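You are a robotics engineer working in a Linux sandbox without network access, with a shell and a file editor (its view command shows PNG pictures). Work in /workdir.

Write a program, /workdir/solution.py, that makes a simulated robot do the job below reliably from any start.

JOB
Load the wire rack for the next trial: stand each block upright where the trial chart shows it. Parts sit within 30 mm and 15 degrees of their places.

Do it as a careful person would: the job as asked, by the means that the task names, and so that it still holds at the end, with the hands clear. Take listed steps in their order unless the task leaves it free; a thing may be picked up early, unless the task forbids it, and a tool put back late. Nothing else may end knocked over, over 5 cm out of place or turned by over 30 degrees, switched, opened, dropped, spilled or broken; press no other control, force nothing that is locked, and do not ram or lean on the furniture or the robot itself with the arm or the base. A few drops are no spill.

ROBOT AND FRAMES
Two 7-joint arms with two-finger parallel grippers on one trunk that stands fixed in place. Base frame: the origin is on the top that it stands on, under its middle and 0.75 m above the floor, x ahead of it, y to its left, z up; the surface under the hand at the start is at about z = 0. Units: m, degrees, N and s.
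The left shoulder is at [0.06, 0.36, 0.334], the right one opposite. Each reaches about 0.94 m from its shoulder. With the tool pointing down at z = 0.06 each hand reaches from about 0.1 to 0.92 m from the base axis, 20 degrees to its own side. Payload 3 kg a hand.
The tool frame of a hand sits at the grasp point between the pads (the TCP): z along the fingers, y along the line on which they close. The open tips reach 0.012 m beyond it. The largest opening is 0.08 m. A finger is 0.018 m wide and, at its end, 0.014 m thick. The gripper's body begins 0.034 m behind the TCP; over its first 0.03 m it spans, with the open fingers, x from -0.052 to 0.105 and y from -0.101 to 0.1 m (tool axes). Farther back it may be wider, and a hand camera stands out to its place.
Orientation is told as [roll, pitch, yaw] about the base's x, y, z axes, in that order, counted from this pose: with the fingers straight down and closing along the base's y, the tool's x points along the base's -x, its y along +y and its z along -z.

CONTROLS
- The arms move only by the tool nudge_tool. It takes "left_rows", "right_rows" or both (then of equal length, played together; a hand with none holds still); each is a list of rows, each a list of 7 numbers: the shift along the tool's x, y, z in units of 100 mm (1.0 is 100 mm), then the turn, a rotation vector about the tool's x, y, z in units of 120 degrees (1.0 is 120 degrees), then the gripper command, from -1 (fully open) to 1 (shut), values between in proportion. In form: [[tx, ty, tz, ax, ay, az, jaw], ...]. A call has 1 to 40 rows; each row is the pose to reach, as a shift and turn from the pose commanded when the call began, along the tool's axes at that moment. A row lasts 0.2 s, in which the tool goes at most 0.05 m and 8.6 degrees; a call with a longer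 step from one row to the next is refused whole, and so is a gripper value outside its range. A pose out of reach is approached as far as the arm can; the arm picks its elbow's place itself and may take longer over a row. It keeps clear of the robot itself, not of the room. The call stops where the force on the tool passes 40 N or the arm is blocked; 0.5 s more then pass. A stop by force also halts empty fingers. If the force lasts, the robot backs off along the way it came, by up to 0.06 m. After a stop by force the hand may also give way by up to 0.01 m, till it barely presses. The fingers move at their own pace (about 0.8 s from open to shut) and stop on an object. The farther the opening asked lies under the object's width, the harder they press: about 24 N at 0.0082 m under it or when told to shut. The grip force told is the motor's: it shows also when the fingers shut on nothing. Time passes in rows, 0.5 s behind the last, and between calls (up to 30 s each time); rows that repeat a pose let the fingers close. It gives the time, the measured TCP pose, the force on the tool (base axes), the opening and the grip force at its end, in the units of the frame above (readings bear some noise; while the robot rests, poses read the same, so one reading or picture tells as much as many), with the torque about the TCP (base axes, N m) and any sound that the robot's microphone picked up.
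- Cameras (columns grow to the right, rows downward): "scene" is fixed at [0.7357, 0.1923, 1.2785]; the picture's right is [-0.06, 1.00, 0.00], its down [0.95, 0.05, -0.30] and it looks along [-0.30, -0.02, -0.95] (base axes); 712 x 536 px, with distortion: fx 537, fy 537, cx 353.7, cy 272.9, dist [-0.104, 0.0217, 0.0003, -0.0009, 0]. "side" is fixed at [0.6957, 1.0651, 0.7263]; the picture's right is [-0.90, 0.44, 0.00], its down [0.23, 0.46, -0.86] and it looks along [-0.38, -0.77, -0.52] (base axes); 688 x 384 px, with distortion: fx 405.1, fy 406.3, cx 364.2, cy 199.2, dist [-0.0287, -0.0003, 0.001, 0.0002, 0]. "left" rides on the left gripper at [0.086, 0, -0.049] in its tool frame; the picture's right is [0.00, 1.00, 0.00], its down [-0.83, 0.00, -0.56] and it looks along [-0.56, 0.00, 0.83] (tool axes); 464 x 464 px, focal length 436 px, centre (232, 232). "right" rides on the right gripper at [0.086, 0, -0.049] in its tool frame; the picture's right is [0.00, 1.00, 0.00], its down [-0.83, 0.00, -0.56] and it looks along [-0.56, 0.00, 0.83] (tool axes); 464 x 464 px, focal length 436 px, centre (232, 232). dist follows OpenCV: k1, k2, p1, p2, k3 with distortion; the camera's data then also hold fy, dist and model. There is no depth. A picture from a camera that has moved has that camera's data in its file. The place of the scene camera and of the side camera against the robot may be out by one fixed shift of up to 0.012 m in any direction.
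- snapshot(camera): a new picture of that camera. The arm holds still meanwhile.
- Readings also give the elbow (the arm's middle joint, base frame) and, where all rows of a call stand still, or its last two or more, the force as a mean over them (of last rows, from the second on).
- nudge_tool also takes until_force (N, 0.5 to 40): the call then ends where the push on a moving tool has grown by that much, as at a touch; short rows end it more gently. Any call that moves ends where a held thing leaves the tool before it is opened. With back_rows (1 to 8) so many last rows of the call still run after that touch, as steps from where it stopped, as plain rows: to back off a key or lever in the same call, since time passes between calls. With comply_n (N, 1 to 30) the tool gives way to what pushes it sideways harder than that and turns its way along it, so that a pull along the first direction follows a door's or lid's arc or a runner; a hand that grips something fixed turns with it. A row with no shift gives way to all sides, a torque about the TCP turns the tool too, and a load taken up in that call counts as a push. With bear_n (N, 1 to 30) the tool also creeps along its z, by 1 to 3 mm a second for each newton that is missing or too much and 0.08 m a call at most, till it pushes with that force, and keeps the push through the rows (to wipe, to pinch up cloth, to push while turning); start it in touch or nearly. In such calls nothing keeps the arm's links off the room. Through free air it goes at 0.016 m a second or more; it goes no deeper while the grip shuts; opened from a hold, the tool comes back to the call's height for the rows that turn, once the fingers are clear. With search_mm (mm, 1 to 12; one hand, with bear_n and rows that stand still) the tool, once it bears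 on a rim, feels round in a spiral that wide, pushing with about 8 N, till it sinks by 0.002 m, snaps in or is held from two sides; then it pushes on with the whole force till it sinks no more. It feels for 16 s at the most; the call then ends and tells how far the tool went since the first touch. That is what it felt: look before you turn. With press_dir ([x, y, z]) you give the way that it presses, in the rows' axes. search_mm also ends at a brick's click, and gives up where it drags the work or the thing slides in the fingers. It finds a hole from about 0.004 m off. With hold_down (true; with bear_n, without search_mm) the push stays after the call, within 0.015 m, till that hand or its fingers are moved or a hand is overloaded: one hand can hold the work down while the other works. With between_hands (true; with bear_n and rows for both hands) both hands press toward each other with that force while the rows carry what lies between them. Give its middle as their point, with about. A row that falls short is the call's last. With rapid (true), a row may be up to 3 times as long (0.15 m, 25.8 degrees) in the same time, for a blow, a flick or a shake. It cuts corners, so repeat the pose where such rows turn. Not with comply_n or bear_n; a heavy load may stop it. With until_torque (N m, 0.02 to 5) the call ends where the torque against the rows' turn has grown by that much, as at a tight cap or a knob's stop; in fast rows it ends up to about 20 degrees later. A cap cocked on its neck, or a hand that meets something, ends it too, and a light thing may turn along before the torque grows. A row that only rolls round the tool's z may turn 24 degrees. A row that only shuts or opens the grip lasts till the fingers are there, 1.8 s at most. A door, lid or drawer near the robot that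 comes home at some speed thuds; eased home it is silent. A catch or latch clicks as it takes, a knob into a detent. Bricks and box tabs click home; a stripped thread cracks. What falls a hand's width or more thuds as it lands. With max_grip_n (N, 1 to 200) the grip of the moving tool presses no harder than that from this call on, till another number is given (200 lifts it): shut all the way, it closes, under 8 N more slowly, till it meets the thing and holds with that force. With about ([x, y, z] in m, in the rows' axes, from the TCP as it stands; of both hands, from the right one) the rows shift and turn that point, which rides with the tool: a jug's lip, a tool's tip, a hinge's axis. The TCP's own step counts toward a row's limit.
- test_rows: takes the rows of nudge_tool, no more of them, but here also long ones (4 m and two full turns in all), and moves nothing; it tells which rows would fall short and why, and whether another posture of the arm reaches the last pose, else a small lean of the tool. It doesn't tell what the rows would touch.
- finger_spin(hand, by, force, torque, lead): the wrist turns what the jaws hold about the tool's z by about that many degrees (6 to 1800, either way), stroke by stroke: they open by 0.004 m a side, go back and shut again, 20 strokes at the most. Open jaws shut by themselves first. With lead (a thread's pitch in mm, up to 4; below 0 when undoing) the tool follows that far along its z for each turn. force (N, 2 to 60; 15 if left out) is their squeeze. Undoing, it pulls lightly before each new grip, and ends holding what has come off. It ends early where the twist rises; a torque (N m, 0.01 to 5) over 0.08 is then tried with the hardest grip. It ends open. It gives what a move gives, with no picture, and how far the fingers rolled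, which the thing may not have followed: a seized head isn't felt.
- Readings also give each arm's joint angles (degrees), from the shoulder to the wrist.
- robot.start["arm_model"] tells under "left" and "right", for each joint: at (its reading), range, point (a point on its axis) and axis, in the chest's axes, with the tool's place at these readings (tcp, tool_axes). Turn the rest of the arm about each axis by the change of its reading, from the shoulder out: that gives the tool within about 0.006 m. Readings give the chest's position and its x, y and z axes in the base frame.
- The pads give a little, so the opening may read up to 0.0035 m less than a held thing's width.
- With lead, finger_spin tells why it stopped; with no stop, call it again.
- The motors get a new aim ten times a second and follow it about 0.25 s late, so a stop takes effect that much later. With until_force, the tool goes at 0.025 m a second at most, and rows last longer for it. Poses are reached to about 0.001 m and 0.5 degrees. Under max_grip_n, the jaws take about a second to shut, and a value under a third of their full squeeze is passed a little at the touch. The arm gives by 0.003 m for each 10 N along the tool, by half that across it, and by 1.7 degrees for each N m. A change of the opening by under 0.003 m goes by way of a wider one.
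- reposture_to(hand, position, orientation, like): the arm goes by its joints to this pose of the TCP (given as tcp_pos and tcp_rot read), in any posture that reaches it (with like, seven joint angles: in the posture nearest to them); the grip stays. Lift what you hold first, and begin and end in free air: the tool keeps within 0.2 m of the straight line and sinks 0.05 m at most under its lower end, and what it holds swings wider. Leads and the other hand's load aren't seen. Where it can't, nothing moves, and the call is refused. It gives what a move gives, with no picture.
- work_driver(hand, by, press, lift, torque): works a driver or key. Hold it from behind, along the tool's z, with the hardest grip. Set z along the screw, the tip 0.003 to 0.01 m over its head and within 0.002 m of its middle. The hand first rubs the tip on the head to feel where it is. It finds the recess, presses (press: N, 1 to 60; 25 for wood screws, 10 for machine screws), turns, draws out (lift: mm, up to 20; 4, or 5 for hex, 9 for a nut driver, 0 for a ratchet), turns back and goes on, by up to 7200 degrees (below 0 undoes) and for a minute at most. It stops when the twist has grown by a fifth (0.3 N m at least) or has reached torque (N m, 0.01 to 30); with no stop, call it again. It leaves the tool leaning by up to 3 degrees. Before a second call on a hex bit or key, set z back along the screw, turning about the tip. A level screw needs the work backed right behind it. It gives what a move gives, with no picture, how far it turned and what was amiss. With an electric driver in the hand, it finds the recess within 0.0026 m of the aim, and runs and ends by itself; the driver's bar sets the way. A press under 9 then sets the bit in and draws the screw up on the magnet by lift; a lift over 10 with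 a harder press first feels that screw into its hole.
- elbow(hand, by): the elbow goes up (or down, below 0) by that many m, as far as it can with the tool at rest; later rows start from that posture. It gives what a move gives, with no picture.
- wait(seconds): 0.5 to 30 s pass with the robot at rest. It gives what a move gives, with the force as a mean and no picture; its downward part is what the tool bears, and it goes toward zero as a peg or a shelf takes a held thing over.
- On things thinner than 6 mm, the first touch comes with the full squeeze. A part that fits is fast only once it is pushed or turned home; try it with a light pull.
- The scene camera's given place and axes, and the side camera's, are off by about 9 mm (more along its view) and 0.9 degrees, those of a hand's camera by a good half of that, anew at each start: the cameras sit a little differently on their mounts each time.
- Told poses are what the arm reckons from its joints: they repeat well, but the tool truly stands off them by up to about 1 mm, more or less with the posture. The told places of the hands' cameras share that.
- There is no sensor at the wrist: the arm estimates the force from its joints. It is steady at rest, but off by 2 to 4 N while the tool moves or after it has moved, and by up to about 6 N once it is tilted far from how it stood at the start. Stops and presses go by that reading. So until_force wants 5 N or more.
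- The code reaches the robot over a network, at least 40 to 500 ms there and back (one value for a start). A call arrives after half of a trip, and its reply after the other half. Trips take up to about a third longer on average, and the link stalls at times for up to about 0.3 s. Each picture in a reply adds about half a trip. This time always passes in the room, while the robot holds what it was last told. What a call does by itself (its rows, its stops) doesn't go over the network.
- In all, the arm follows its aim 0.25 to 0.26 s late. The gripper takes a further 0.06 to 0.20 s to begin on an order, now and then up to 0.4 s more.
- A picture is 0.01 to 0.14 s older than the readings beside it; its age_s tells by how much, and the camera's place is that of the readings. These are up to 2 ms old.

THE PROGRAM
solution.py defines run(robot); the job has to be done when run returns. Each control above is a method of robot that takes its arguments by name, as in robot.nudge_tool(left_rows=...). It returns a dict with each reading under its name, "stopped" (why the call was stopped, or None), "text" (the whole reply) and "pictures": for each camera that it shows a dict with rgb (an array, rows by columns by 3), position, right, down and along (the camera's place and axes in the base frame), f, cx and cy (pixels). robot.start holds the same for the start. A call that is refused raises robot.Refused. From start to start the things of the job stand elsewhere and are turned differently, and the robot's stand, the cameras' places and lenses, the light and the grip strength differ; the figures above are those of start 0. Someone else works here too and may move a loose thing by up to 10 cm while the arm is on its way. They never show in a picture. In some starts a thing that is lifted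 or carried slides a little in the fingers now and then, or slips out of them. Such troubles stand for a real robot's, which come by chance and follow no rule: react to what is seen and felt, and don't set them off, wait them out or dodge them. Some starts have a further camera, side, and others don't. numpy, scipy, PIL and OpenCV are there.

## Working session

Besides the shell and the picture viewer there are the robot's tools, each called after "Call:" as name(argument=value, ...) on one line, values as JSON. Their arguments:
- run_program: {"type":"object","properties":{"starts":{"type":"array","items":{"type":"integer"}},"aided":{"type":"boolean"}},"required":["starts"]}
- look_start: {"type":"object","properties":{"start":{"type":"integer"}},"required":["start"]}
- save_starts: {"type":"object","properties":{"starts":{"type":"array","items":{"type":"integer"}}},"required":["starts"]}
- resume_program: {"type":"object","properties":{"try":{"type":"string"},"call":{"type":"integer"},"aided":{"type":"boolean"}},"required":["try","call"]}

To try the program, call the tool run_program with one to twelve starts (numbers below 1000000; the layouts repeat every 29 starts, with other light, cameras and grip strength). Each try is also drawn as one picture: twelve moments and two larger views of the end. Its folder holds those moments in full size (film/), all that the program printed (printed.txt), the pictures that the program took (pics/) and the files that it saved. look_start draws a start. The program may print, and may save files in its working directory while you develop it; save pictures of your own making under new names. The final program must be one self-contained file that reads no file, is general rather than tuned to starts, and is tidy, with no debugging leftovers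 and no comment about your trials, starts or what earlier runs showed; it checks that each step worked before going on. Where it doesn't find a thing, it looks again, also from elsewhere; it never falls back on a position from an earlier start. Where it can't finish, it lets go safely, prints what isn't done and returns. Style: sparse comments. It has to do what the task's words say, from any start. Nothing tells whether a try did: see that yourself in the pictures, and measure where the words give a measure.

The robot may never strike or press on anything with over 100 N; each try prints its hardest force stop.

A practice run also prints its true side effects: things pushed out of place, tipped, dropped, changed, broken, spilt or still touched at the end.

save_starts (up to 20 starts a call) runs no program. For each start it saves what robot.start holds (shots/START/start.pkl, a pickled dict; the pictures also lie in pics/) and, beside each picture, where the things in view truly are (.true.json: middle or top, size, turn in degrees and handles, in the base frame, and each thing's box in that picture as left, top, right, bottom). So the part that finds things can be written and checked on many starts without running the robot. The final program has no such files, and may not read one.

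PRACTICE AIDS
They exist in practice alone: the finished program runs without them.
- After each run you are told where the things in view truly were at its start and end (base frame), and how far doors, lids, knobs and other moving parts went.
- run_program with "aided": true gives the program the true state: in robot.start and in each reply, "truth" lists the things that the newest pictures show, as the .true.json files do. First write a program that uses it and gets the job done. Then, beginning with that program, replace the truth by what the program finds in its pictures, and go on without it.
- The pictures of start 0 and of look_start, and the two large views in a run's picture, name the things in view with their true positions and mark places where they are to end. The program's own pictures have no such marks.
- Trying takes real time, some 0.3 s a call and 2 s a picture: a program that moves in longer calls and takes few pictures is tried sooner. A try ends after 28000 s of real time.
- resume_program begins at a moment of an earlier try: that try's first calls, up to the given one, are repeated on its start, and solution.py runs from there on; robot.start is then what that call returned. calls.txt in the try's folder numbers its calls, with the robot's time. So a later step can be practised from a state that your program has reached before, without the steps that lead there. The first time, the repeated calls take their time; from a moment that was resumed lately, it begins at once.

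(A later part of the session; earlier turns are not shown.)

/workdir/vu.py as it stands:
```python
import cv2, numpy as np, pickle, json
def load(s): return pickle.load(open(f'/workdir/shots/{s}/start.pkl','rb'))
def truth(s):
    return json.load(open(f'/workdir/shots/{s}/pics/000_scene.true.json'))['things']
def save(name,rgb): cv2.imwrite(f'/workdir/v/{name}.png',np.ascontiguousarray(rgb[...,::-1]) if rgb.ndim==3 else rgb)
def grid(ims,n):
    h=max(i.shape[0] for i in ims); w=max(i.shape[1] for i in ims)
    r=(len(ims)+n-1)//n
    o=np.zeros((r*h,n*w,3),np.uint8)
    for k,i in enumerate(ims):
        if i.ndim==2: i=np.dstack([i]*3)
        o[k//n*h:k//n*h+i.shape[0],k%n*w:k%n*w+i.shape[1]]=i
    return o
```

View /workdir/v/b.png

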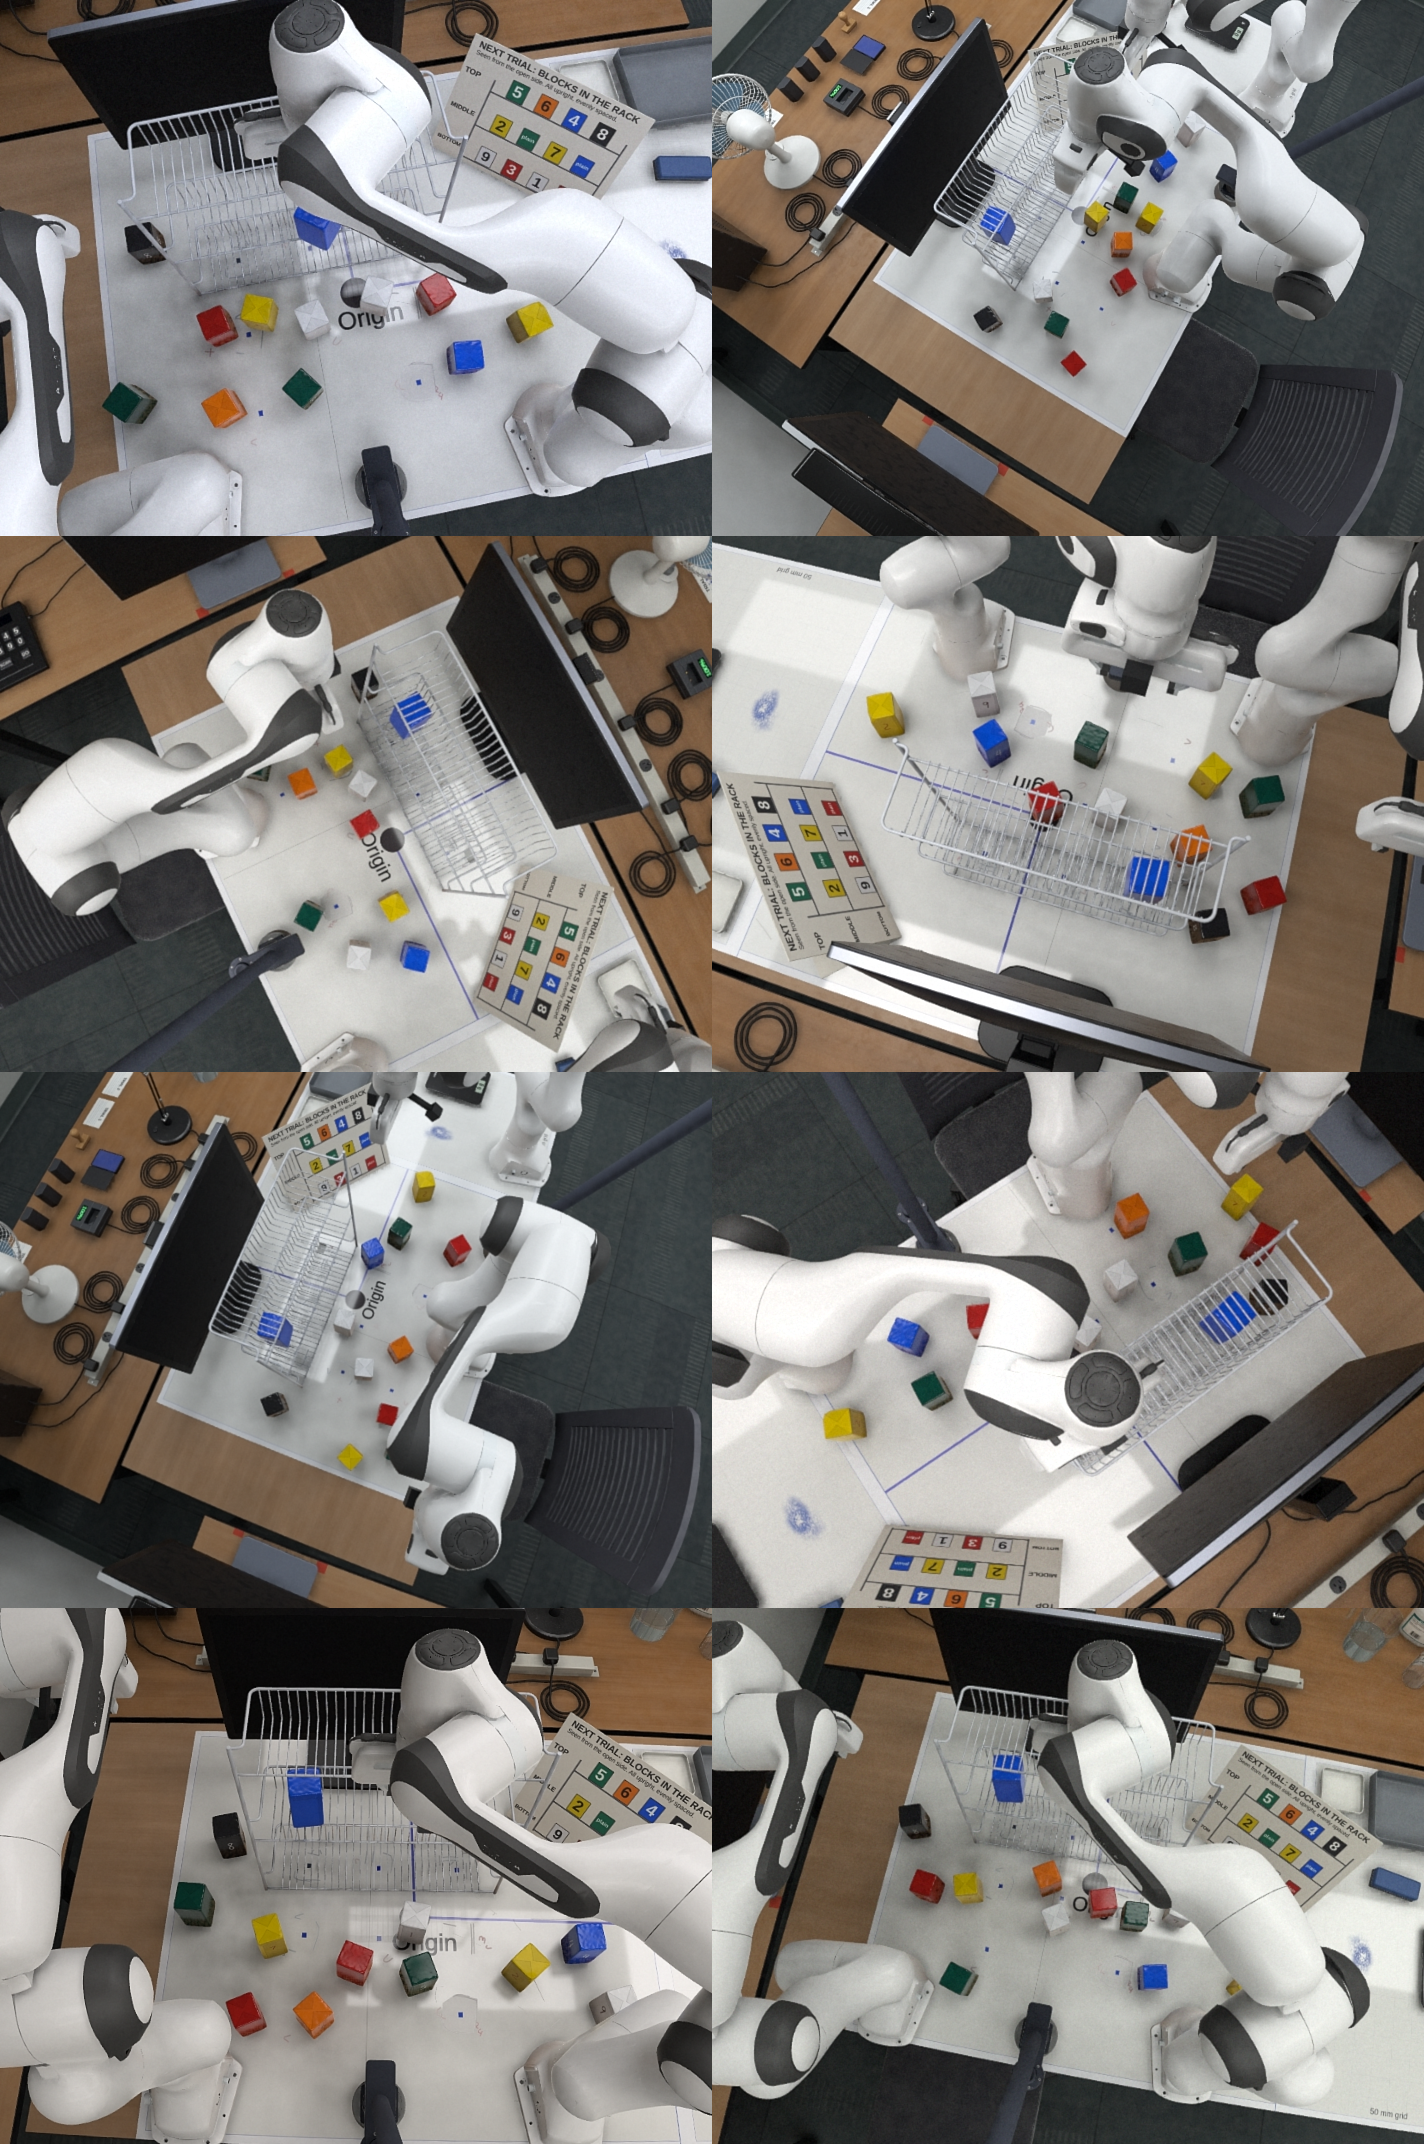

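View /workdir/v/d.png

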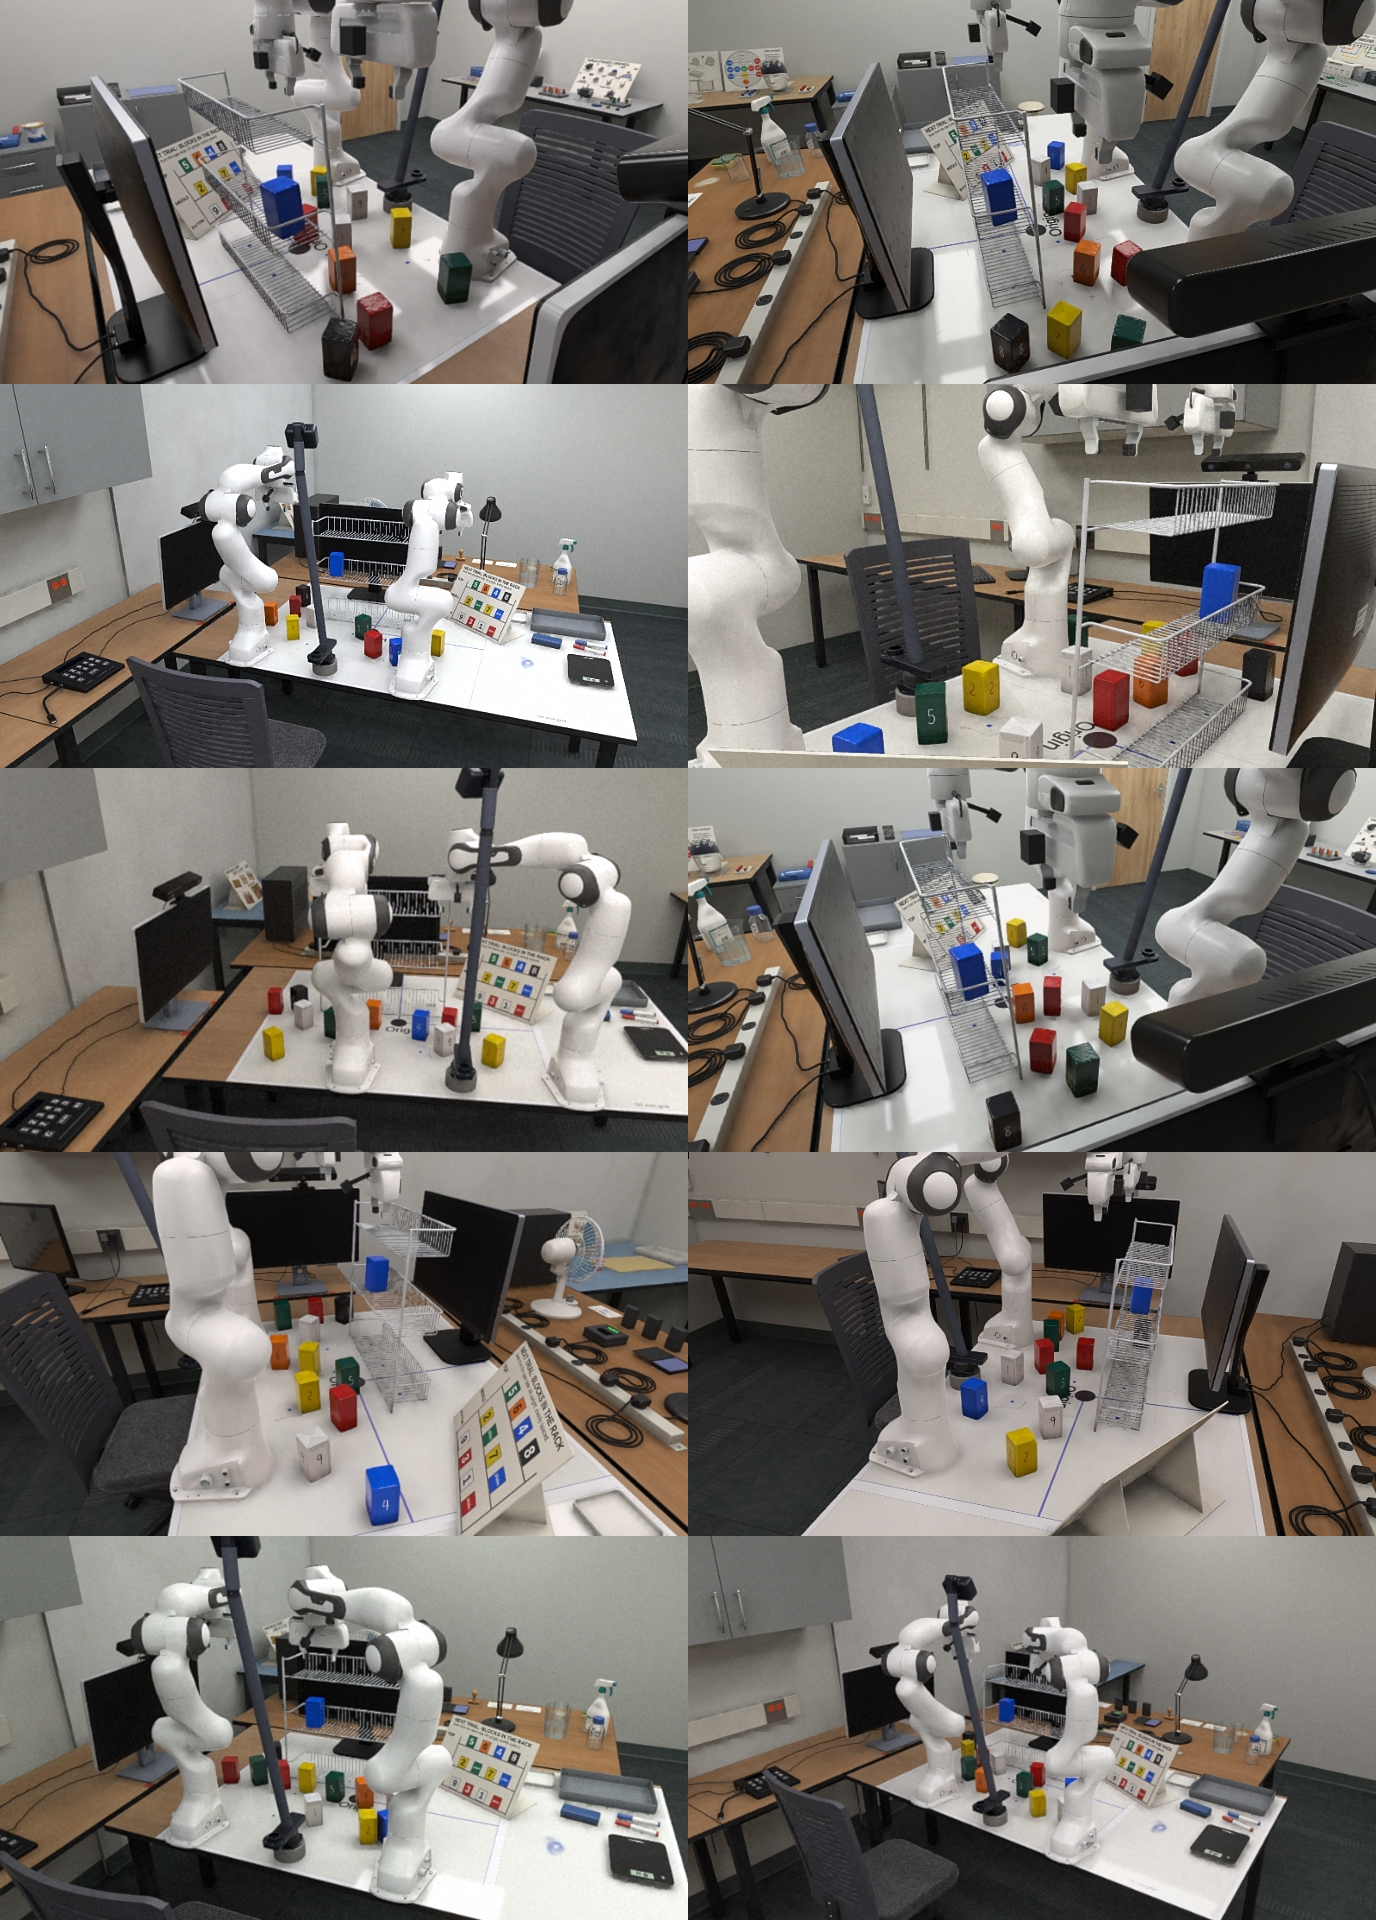

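```bash
cd /workdir; cat > base.py <<'E'
import numpy as np, pickle, os
from scipy.spatial.transform import Rotation as Rot
R0=np.diag([-1.,1,-1])
def rpy(r): return Rot.from_euler('xyz',r,degrees=True).as_matrix()@R0
def torpy(R): return Rot.from_matrix(R@R0).as_euler('xyz',degrees=True)
def tool(heading,tilt,roll=0):
    return Rot.from_euler('z',heading,degrees=True).as_matrix()@Rot.from_euler('y',-tilt,degrees=True).as_matrix()@R0@Rot.from_euler('z',roll,degrees=True).as_matrix()
class Bot:
    def __init__(s,robot):
        s.r=robot; s.last=robot.start; s.jaw={'left':-1,'right':-1}; s.shots=[]
    def pose(s,h): return np.array(s.last[h+'_tcp_pos']),rpy(s.last[h+'_tcp_rot'])
    def rows(s,h,way,step=0.04,turn=7):
        p0,Q0=s.pose(h); p,Q=p0,Q0; out=[]
        for p1,Q1 in way:
            p1=np.array(p1,float); rv=Rot.from_matrix(Q.T@Q1).as_rotvec()
            n=max(1,int(np.ceil(max(np.linalg.norm(p1-p)/step,np.degrees(np.linalg.norm(rv))/turn))))
            for t in np.arange(1,n+1)/n:
                Qt=Q@Rot.from_rotvec(rv*t).as_matrix()
                out.append([*(Q0.T@(p+(p1-p)*t-p0)*10),*(Rot.from_matrix(Q0.T@Qt).as_rotvec(degrees=True)/120),s.jaw[h]])
            p,Q=p1,Q1
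        return [[float(x) for x in r] for r in out]
    def go(s,h,way,step=0.04,turn=7,**k):
        s.last=s.r.nudge_tool(**{h+'_rows':s.rows(h,way,step,turn)},**k)
        print(h,s.last['stopped'],s.last[h+'_tcp_pos'],s.last[h+'_tcp_rot'],s.last[h+'_joint angles'],list(s.last['pictures']))
        return s.last
    def snap(s,c):
        r=s.r.snapshot(camera=c); s.shots.append((c,r)); return r
    def dump(s,n='shots.pkl'): pickle.dump(s.shots,open(n,'wb'))
E
cat > solution.py <<'E'
import sys,os,time
sys.path.insert(0,'/workdir')
from base import *
def run(robot):
    print(os.getcwd(), [a for a in dir(robot) if not a.startswith('_')])
    b=Bot(robot)
    t=time.time()
    r=b.go('right',[((0.33,-0.1,0.55),tool(0,0)),((0.38,-0.15,0.45),tool(-45,10))])
    print(time.time()-t); print(r['text']); print({k:v for k,v in r.items() if k not in('pictures','text')})
    t=time.time(); r=b.snap('right'); print(time.time()-t); print(r['text'], list(r))
    b.go('right',[((0.38,-0.15,0.30),tool(-45,20))]); b.snap('right')
    r=robot.test_rows(right_rows=b.rows('right',[((0.3,-0.15,0.30),tool(0,45))])); print(r)
    r=robot.test_rows(right_rows=b.rows('right',[((1.3,-0.15,0.30),tool(0,45))])); print(r)
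    b.go('right',[((0.28,-0.05,0.35),tool(0,20))]); b.snap('right')
    b.go('right',[((0.28,-0.05,0.35),tool(30,40))]); b.snap('right')
    b.go('left',[((0.3,0.36,0.42),tool(-20,20))]); b.snap('left')
    b.go('left',[((0.3,0.36,0.3),tool(0,40))]); b.snap('left')
    b.go('left',[((0.33,0.36,0.3),tool(-80,50))]); b.snap('left')
    b.snap('side'); b.snap('scene')
    b.dump()
E
```

```text
(no output)
```

Call:
run_program(starts=[0])

```text
start 0: the program ran to its end; ended at 22 s after 18 calls; force stops 0; side effects: none; picture: runs/004_start0/film.png
truly, at the start (base frame, m): block middle [0.359, 0.031, 0.052], turned 130.0 degrees; block middle [0.333, 0.304, 0.052], turned 18.0 degrees; block middle [0.227, -0.211, 0.052], turned -79.0 degrees; block middle [0.562, 0.55, 0.052], turned 70.0 degrees; block middle [0.315, -0.181, 0.05], turned 170.0 degrees; block middle [0.218, 0.591, 0.054], turned -35.0 degrees; block middle [0.335, 0.404, 0.053], turned -92.0 degrees; block middle [0.519, 0.35, 0.265], turned 8.0 degrees; block middle [0.257, -0.087, 0.052], turned -36.0 degrees; block middle [0.408, 0.57, 0.05], turned -74.0 degrees; block middle [0.188, 0.442, 0.051], turned 43.0 degrees; block middle [0.114, -0.051, 0.052], turned -88.0 degrees; wire basket rack middle [0.523, 0.201, 0.24], turned 1.0 degrees
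truly, at the end (base frame, m): block middle [0.359, 0.031, 0.052], turned 130.0 degrees; block middle [0.333, 0.304, 0.052], turned 18.0 degrees; block middle [0.227, -0.211, 0.052], turned -79.0 degrees; block middle [0.562, 0.55, 0.052], turned 70.0 degrees; block middle [0.315, -0.181, 0.05], turned 170.0 degrees; block middle [0.218, 0.591, 0.054], turned -35.0 degrees; block middle [0.335, 0.404, 0.053], turned -92.0 degrees; block middle [0.519, 0.35, 0.265], turned 8.0 degrees; block middle [0.257, -0.087, 0.052], turned -36.0 degrees; block middle [0.408, 0.57, 0.05], turned -74.0 degrees; block middle [0.188, 0.442, 0.051], turned 43.0 degrees; block middle [0.114, -0.051, 0.052], turned -88.0 degrees; wire basket rack middle [0.523, 0.201, 0.24], turned 1.0 degrees
ight_tcp_pos: [0.3799, -0.1505, 0.4498]
right_tcp_rot: [-0.1, -9.9, -45.1]
right_force: [-1.2, -1.1, 0.2]
right_ft_torque: [0.03, -0.12, 0.08]
right_finger_gap: 0.08
right_finger_force: 0.0
right_joint angles: [30.0, -33.3, 6.3, 134.0, -6.5, 77.7, 81.7]
right_elbow: [-0.0349, -0.4051, 0.643]
right joints allow a turn about the tool's z of: [80.0, -350.0]
chest position: [-0.0002, -0.0001, 0.334]
chest axes: [[1.0, 0.0, 0.0], [0.0, 1.0, 0.0], [0.0, 0.0, 1.0]]
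{'stopped': None, 'time_s': 3.0, 'left_tcp_pos': [0.3445, 0.3837, 0.462], 'left_tcp_rot': [0.0, 0.0, 0.0], 'left_force': [0.9, -0.9, -0.9], 'left_ft_torque': [0.13, 0.08, 0.05], 'left_finger_gap': 0.08, 'left_finger_force': 0.0, 'left_joint angles': [1.2, -50.1, -3.9, 142.0, -3.0, 88.1, -1.2], 'left_elbow': [-0.129, 0.369, 0.6], 'right_tcp_pos': [0.3799, -0.1505, 0.4498], 'right_tcp_rot': [-0.1, -9.9, -45.1], 'right_force': [-1.2, -1.1, 0.2], 'right_ft_torque': [0.03, -0.12, 0.08], 'right_finger_gap': 0.08, 'right_finger_force': 0.0, 'right_joint angles': [30.0, -33.3, 6.3, 134.0, -6.5, 77.7, 81.7], 'right_elbow': [-0.0349, -0.4051, 0.643], "right joints allow a turn about the tool's z of": [80.0, -350.0], 'chest position': [-0.0002, -0.0001, 0.334], 'chest axes': [[1.0, 0.0, 0.0], [0.0, 1.0, 0.0], [0.0, 0.0, 1.0]]}
1.1931841373443604
taken ['stopped', 'text', 'taken', 'pictures']
right None [0.3799, -0.1495, 0.3005] [0.2, -20.2, -44.9] [27.4, -28.5, 13.2, 153.2, -17.2, 53.7, 94.2] []
{'stopped': None, 'text': 'every row is in reach', 'every row is in reach': '', 'pictures': {}}
{'stopped': None, 'text': 'right hand would fall short: row 15, 16, 17, 18, 19, 20, 21, 22, 23, 24 (row 15: the arm is stretched; short by 0.028 m and 1.0 degrees; no clear posture reaches the last pose from here)', 'right hand would fall short': 'row 15, 16, 17, 18, 19, 20, 21, 22, 23, 24 (row 15: the arm is stretched; short by 0.028 m and 1.0 degrees; no clear posture reaches the last pose from here)', 'pictures': {}}
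right None [0.2809, -0.0501, 0.3501] [-0.1, -20.1, 0.1] [48.2, -37.3, 12.0, 154.1, -12.4, 52.6, 65.1] []
right None [0.2798, -0.0495, 0.35] [0.4, -39.8, 29.8] [48.9, -47.7, 8.3, 169.9, -26.7, 23.3, 47.9] []
left None [0.3007, 0.36, 0.4198] [0.1, -20.2, -20.0] [7.0, -77.7, -8.5, 164.2, -3.0, 73.8, -15.8] []
left None [0.2991, 0.3599, 0.3811] [0.5, -26.4, -13.5] [24.8, -92.4, -22.5, 173.6, -27.3, 72.4, 9.2] []
left None [0.3038, 0.3602, 0.3737] [-0.8, -28.3, -20.2] [33.4, -98.8, -32.7, 173.7, -37.3, 76.0, 9.6] []
```

```bash
cd /workdir; ls -R runs/004_start0 | head -60; cat runs/004_start0/calls.txt | cut -c1-200; head -c 1500 runs/004_start0/printed.txt; python3 -c "
from vu import *
S=pickle.load(open('runs/004_start0/shots.pkl','rb'))
save('a',grid([r['pictures'][c]['rgb'] for c,r in S[:7]],3))
"
```

```text
runs/004_start0:
calls.txt
film
film.png
pics
printed.txt
shots.pkl
solution.py

runs/004_start0/film:
00_0s.png
01_0s.png
02_6s.png
03_6s.png
04_13s.png
05_13s.png
06_18s.png
07_18s.png
08_22s.png
09_22s.png
10_22s.png
11_22s.png

runs/004_start0/pics:
000_left.json
000_left.png
000_right.json
000_right.png
000_scene.json
000_scene.png
000_side.json
000_side.png
002_right.json
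002_right.png
005_right.json
005_right.png
009_right.json
009_right.png
012_right.json
012_right.png
014_left.json
014_left.png
016_left.json
016_left.png
019_left.json
019_left.png
020_side.json
020_side.png
021_scene.json
021_scene.png
1 3.0 s nudge_tool
2 3.5 s snapshot
3 5.5 s nudge_tool
4 6.0 s snapshot
5 6.8 s test_rows
6 7.3 s test_rows
7 9.8 s nudge_tool
8 10.3 s snapshot
9 12.7 s nudge_tool
10 13.1 s snapshot
11 15.4 s nudge_tool
12 15.9 s snapshot
13 17.5 s nudge_tool
14 17.9 s snapshot
15 19.6 s nudge_tool
16 20.1 s snapshot
17 20.8 s snapshot
18 21.5 s snapshot
/workdir/runs/004_start0 ['Refused', 'start']
right None [0.3799, -0.1505, 0.4498] [-0.1, -9.9, -45.1] [30.0, -33.3, 6.3, 134.0, -6.5, 77.7, 81.7] []
2.6733615398406982
time_s: 3.0
left_tcp_pos: [0.3445, 0.3837, 0.462]
left_tcp_rot: [0.0, 0.0, 0.0]
left_force: [0.9, -0.9, -0.9]
left_ft_torque: [0.13, 0.08, 0.05]
left_finger_gap: 0.08
left_finger_force: 0.0
left_joint angles: [1.2, -50.1, -3.9, 142.0, -3.0, 88.1, -1.2]
left_elbow: [-0.129, 0.369, 0.6]
right_tcp_pos: [0.3799, -0.1505, 0.4498]
right_tcp_rot: [-0.1, -9.9, -45.1]
right_force: [-1.2, -1.1, 0.2]
right_ft_torque: [0.03, -0.12, 0.08]
right_finger_gap: 0.08
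right_finger_force: 0.0
right_joint angles: [30.0, -33.3, 6.3, 134.0, -6.5, 77.7, 81.7]
right_elbow: [-0.0349, -0.4051, 0.643]
right joints allow a turn about the tool's z of: [80.0, -350.0]
chest position: [-0.0002, -0.0001, 0.334]
chest axes: [[1.0, 0.0, 0.0], [0.0, 1.0, 0.0], [0.0, 0.0, 1.0]]
{'stopped': None, 'time_s': 3.0, 'left_tcp_pos': [0.3445, 0.3837, 0.462], 'left_tcp_rot': [0.0, 0.0, 0.0], 'left_force': [0.9, -0.9, -0.9], 'left_ft_torque': [0.13, 0.08, 0.05], 'left_finger_gap': 0.08, 'left_finger_force': 0.0, 'left_joint angles': [1.2, -50.1, -3.9, 142.0, -3.0, 88.1, -1.2], 'left_elbow': [-0.129, 0.369, 0.6], 'right_tcp_pos': [0.3799, -0.1505, 0.4498], 'right_tcp_rot': [-0.1, -9.9, -45.1], 'right_force': [-1.2, -1.1, 0.2], 'right_ft_torque': [0.03, -0.12, 0.08], 'right_finger_gap': 0.08, 'right_finger_force': 0.0, 'right_joint angles': [30.0, -33.3, 6.3, 
```

View /workdir/v/a.png

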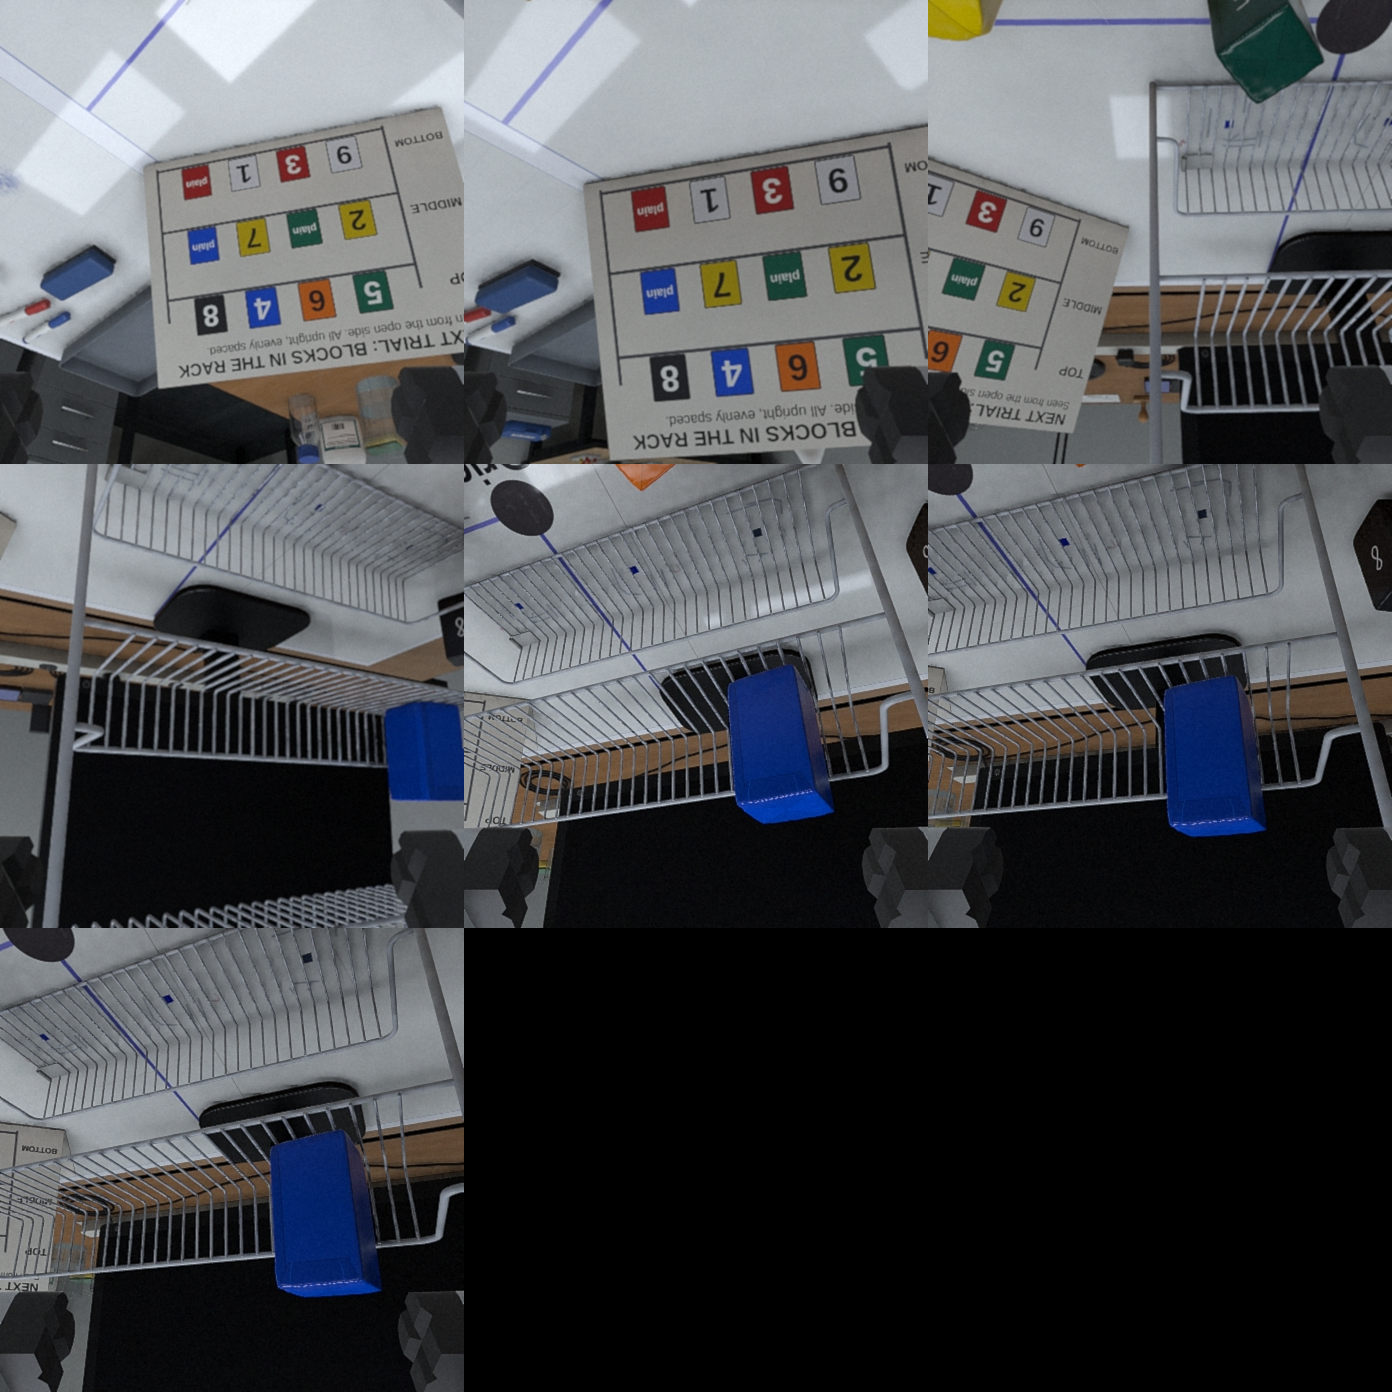

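```bash
cd /workdir; python3 -c "
from vu import *
S=pickle.load(open('runs/004_start0/shots.pkl','rb'))
im=S[0][1]['pictures']['right']['rgb']
im=im[::-1,::-1]
save('a',cv2.resize(im[40:380,0:340],None,fx=3,fy=3,interpolation=cv2.INTER_CUBIC))
a=load(2)['pictures']['side']['rgb'][0:200,260:560]
b=load(4)['pictures']['scene']['rgb'][0:260,180:460]
c=load(4)['pictures']['side']['rgb'][0:384,330:630]
d=S[7][1]['pictures']['side']['rgb'][0:200,250:550]
save('b',grid([cv2.resize(i,None,fx=2.4,fy=2.4,interpolation=cv2.INTER_CUBIC) for i in (a,d,b,c)],2))
"
```

```text
(no output)
```

View /workdir/v/a.png

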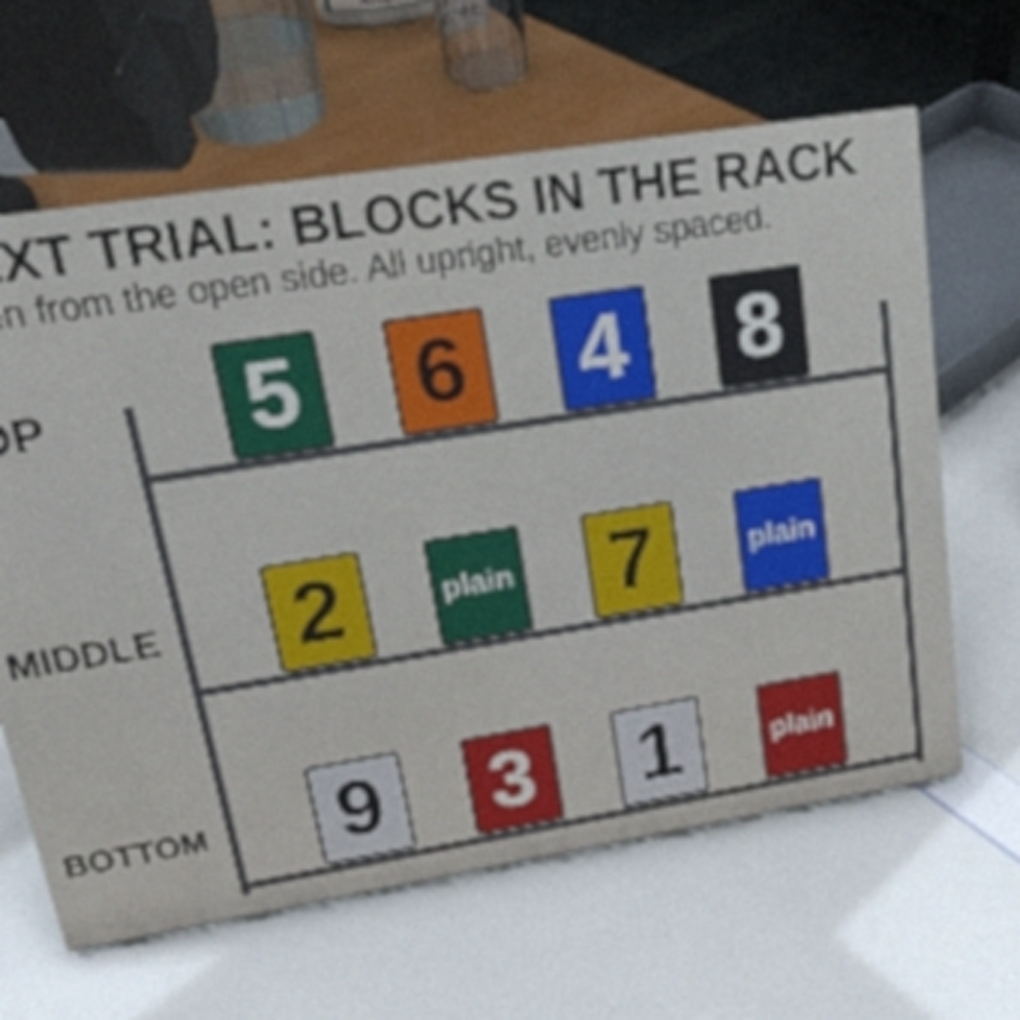

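View /workdir/v/b.png

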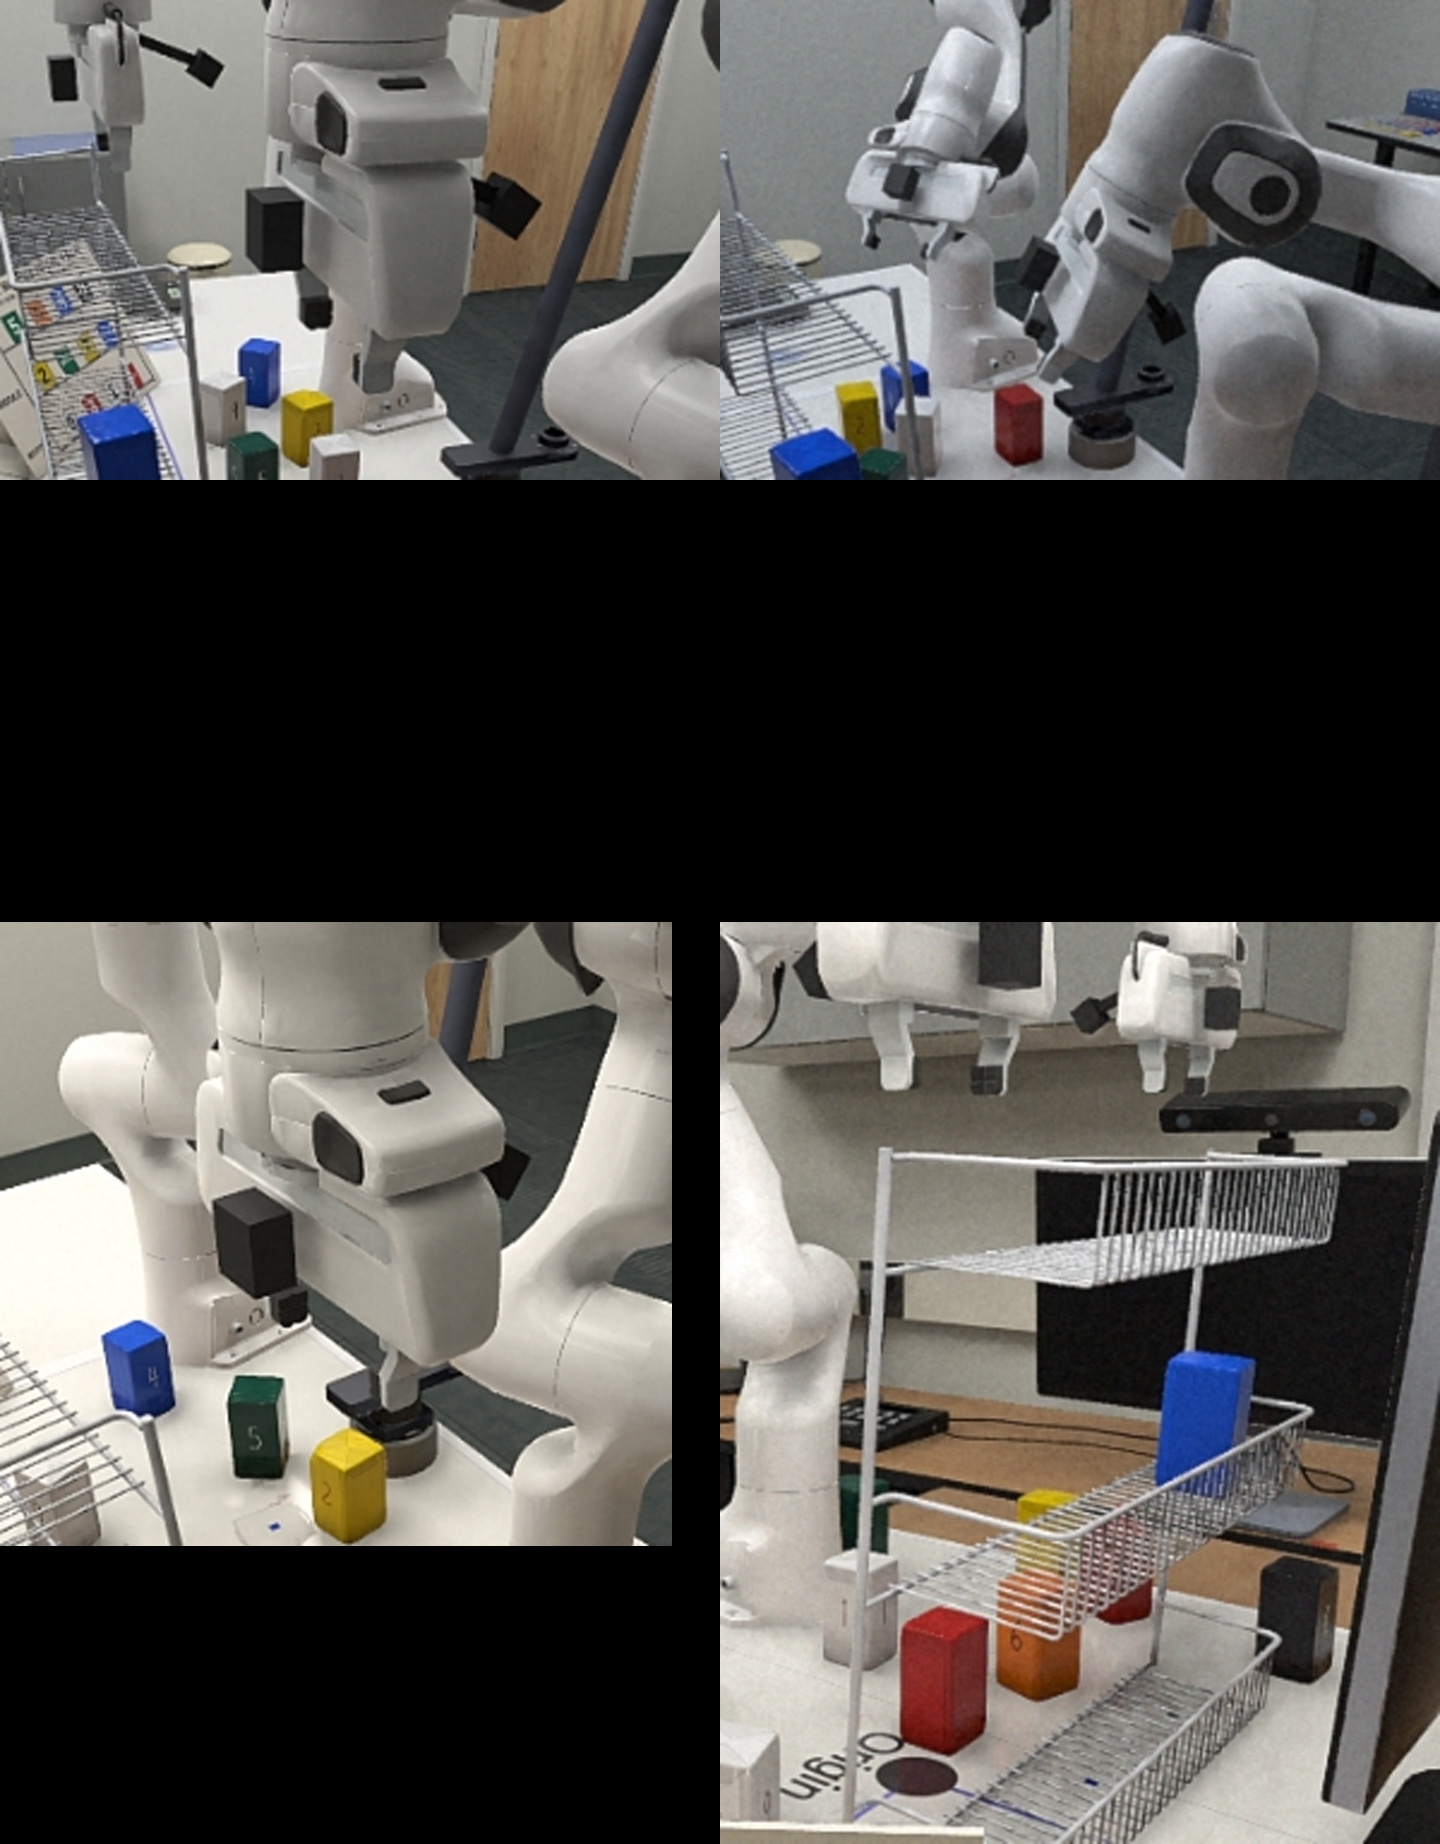

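```bash
cd /workdir; cat > t1.py <<'E'
from vu import *
from base import *
np.set_printoptions(precision=4,suppress=True,linewidth=160)
H=cv2.getPerspectiveTransform(np.float32([[148,480],[887,370],[920,755],[246,885]]),np.float32([[0,0],[1,0],[1,1],[0,1]]))
P=np.float32([[(234,459),(334,443),(402,434),(497,421),(566,411),(656,397),(723,387),(809,375),(212,344),(311,331),(200,692),(904,572),(129,408),(70,950),(958,778),(918,105)]])
Q=cv2.perspectiveTransform(P,H)[0]; print(Q, Q[:8,0].reshape(4,2).mean(1))
def fk(q,h):
    s=1 if h=='right' else -1
    q=np.radians([s*q[0],q[1],s*q[2],-q[3],s*q[4],180-q[5],s*q[6]])
    a=[0,0,0,.0825,-.0825,0,.088]; d=[0,0,.316,0,.384,0,0]; al=np.radians([0,-90,90,90,-90,90,90])
    T=np.eye(4); T[:3,3]=[0.06,-0.36*s,0.334]
    for i in range(7):
        A=np.eye(4); A[:3,:3]=Rot.from_euler('XZ',[al[i],q[i]]).as_matrix(); A[:3,3]=[a[i],-np.sin(al[i])*d[i],np.cos(al[i])*d[i]]
        T=T@A
    return T
for s in (0,3,17,9):
    d=load(s)
    for h in('left','right'):
        T=fk(d[h+'_joint angles'],h); R=rpy(d[h+'_tcp_rot'])
        print(s,h,T[:3,:3].T@(d[h+'_tcp_pos']-T[:3,3]),Rot.from_matrix(T[:3,:3].T@R).as_rotvec(degrees=True))
for h,p,r,q in [('right',[0.3799, -0.1495, 0.3005],[0.2, -20.2, -44.9],[27.4, -28.5, 13.2, 153.2, -17.2, 53.7, 94.2]),('right',[0.2798, -0.0495, 0.35],[0.4, -39.8, 29.8],[48.9, -47.7, 8.3, 169.9, -26.7, 23.3, 47.9]),('left',[0.3038, 0.3602, 0.3737],[-0.8, -28.3, -20.2],[33.4, -98.8, -32.7, 173.7, -37.3, 76.0, 9.6])]:
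    T=fk(q,h); print(h,T[:3,:3].T@(p-T[:3,3]),Rot.from_matrix(T[:3,:3].T@rpy(r)).as_rotvec(degrees=True))
E
python3 t1.py
```

```text
[[ 0.1107 -0.018 ]
 [ 0.2393 -0.0207]
 [ 0.3279 -0.0183]
 [ 0.454  -0.0159]
 [ 0.5473 -0.0154]
 [ 0.6714 -0.017 ]
 [ 0.7652 -0.0172]
 [ 0.8876 -0.0155]
 [ 0.115  -0.2717]
 [ 0.2388 -0.2707]
 [ 0.0009  0.5017]
 [ 0.9995  0.5041]
 [-0.0019 -0.1608]
 [-0.2495  1.079 ]
 [ 1.0572  1.085 ]
 [ 1.0743 -0.588 ]] [0.175  0.3909 0.6093 0.8264]
0 left [-0.0002  0.0002  0.2068] [  -0.0987   -0.0093 -179.9989]
0 right [-0.0001 -0.0001  0.207 ] [  0.0975   0.0039 179.987 ]
3 left [-0.      0.0001  0.2071] [  -0.0482    0.0773 -179.9367]
3 right [ 0.0002 -0.0004  0.2064] [  0.1563  -0.0286 179.9957]
17 left [-0.0002 -0.0003  0.2068] [  0.0325  -0.0123 179.9832]
17 right [0.0006 0.0003 0.2074] [   0.1833   -0.0515 -179.9683]
9 left [-0.0002 -0.0001  0.2072] [ -0.0722   0.0839 179.9928]
9 right [ 0.0001 -0.0001  0.207 ] [  -0.0119    0.038  -179.9561]
right [ 0.0005 -0.0004  0.2063] [  0.0574  -0.1985 179.9703]
right [-0.0003  0.      0.207 ] [   0.0352   -0.0111 -179.9127]
left [0.0001 0.0002 0.2071] [   0.0574    0.0099 -179.89  ]
```

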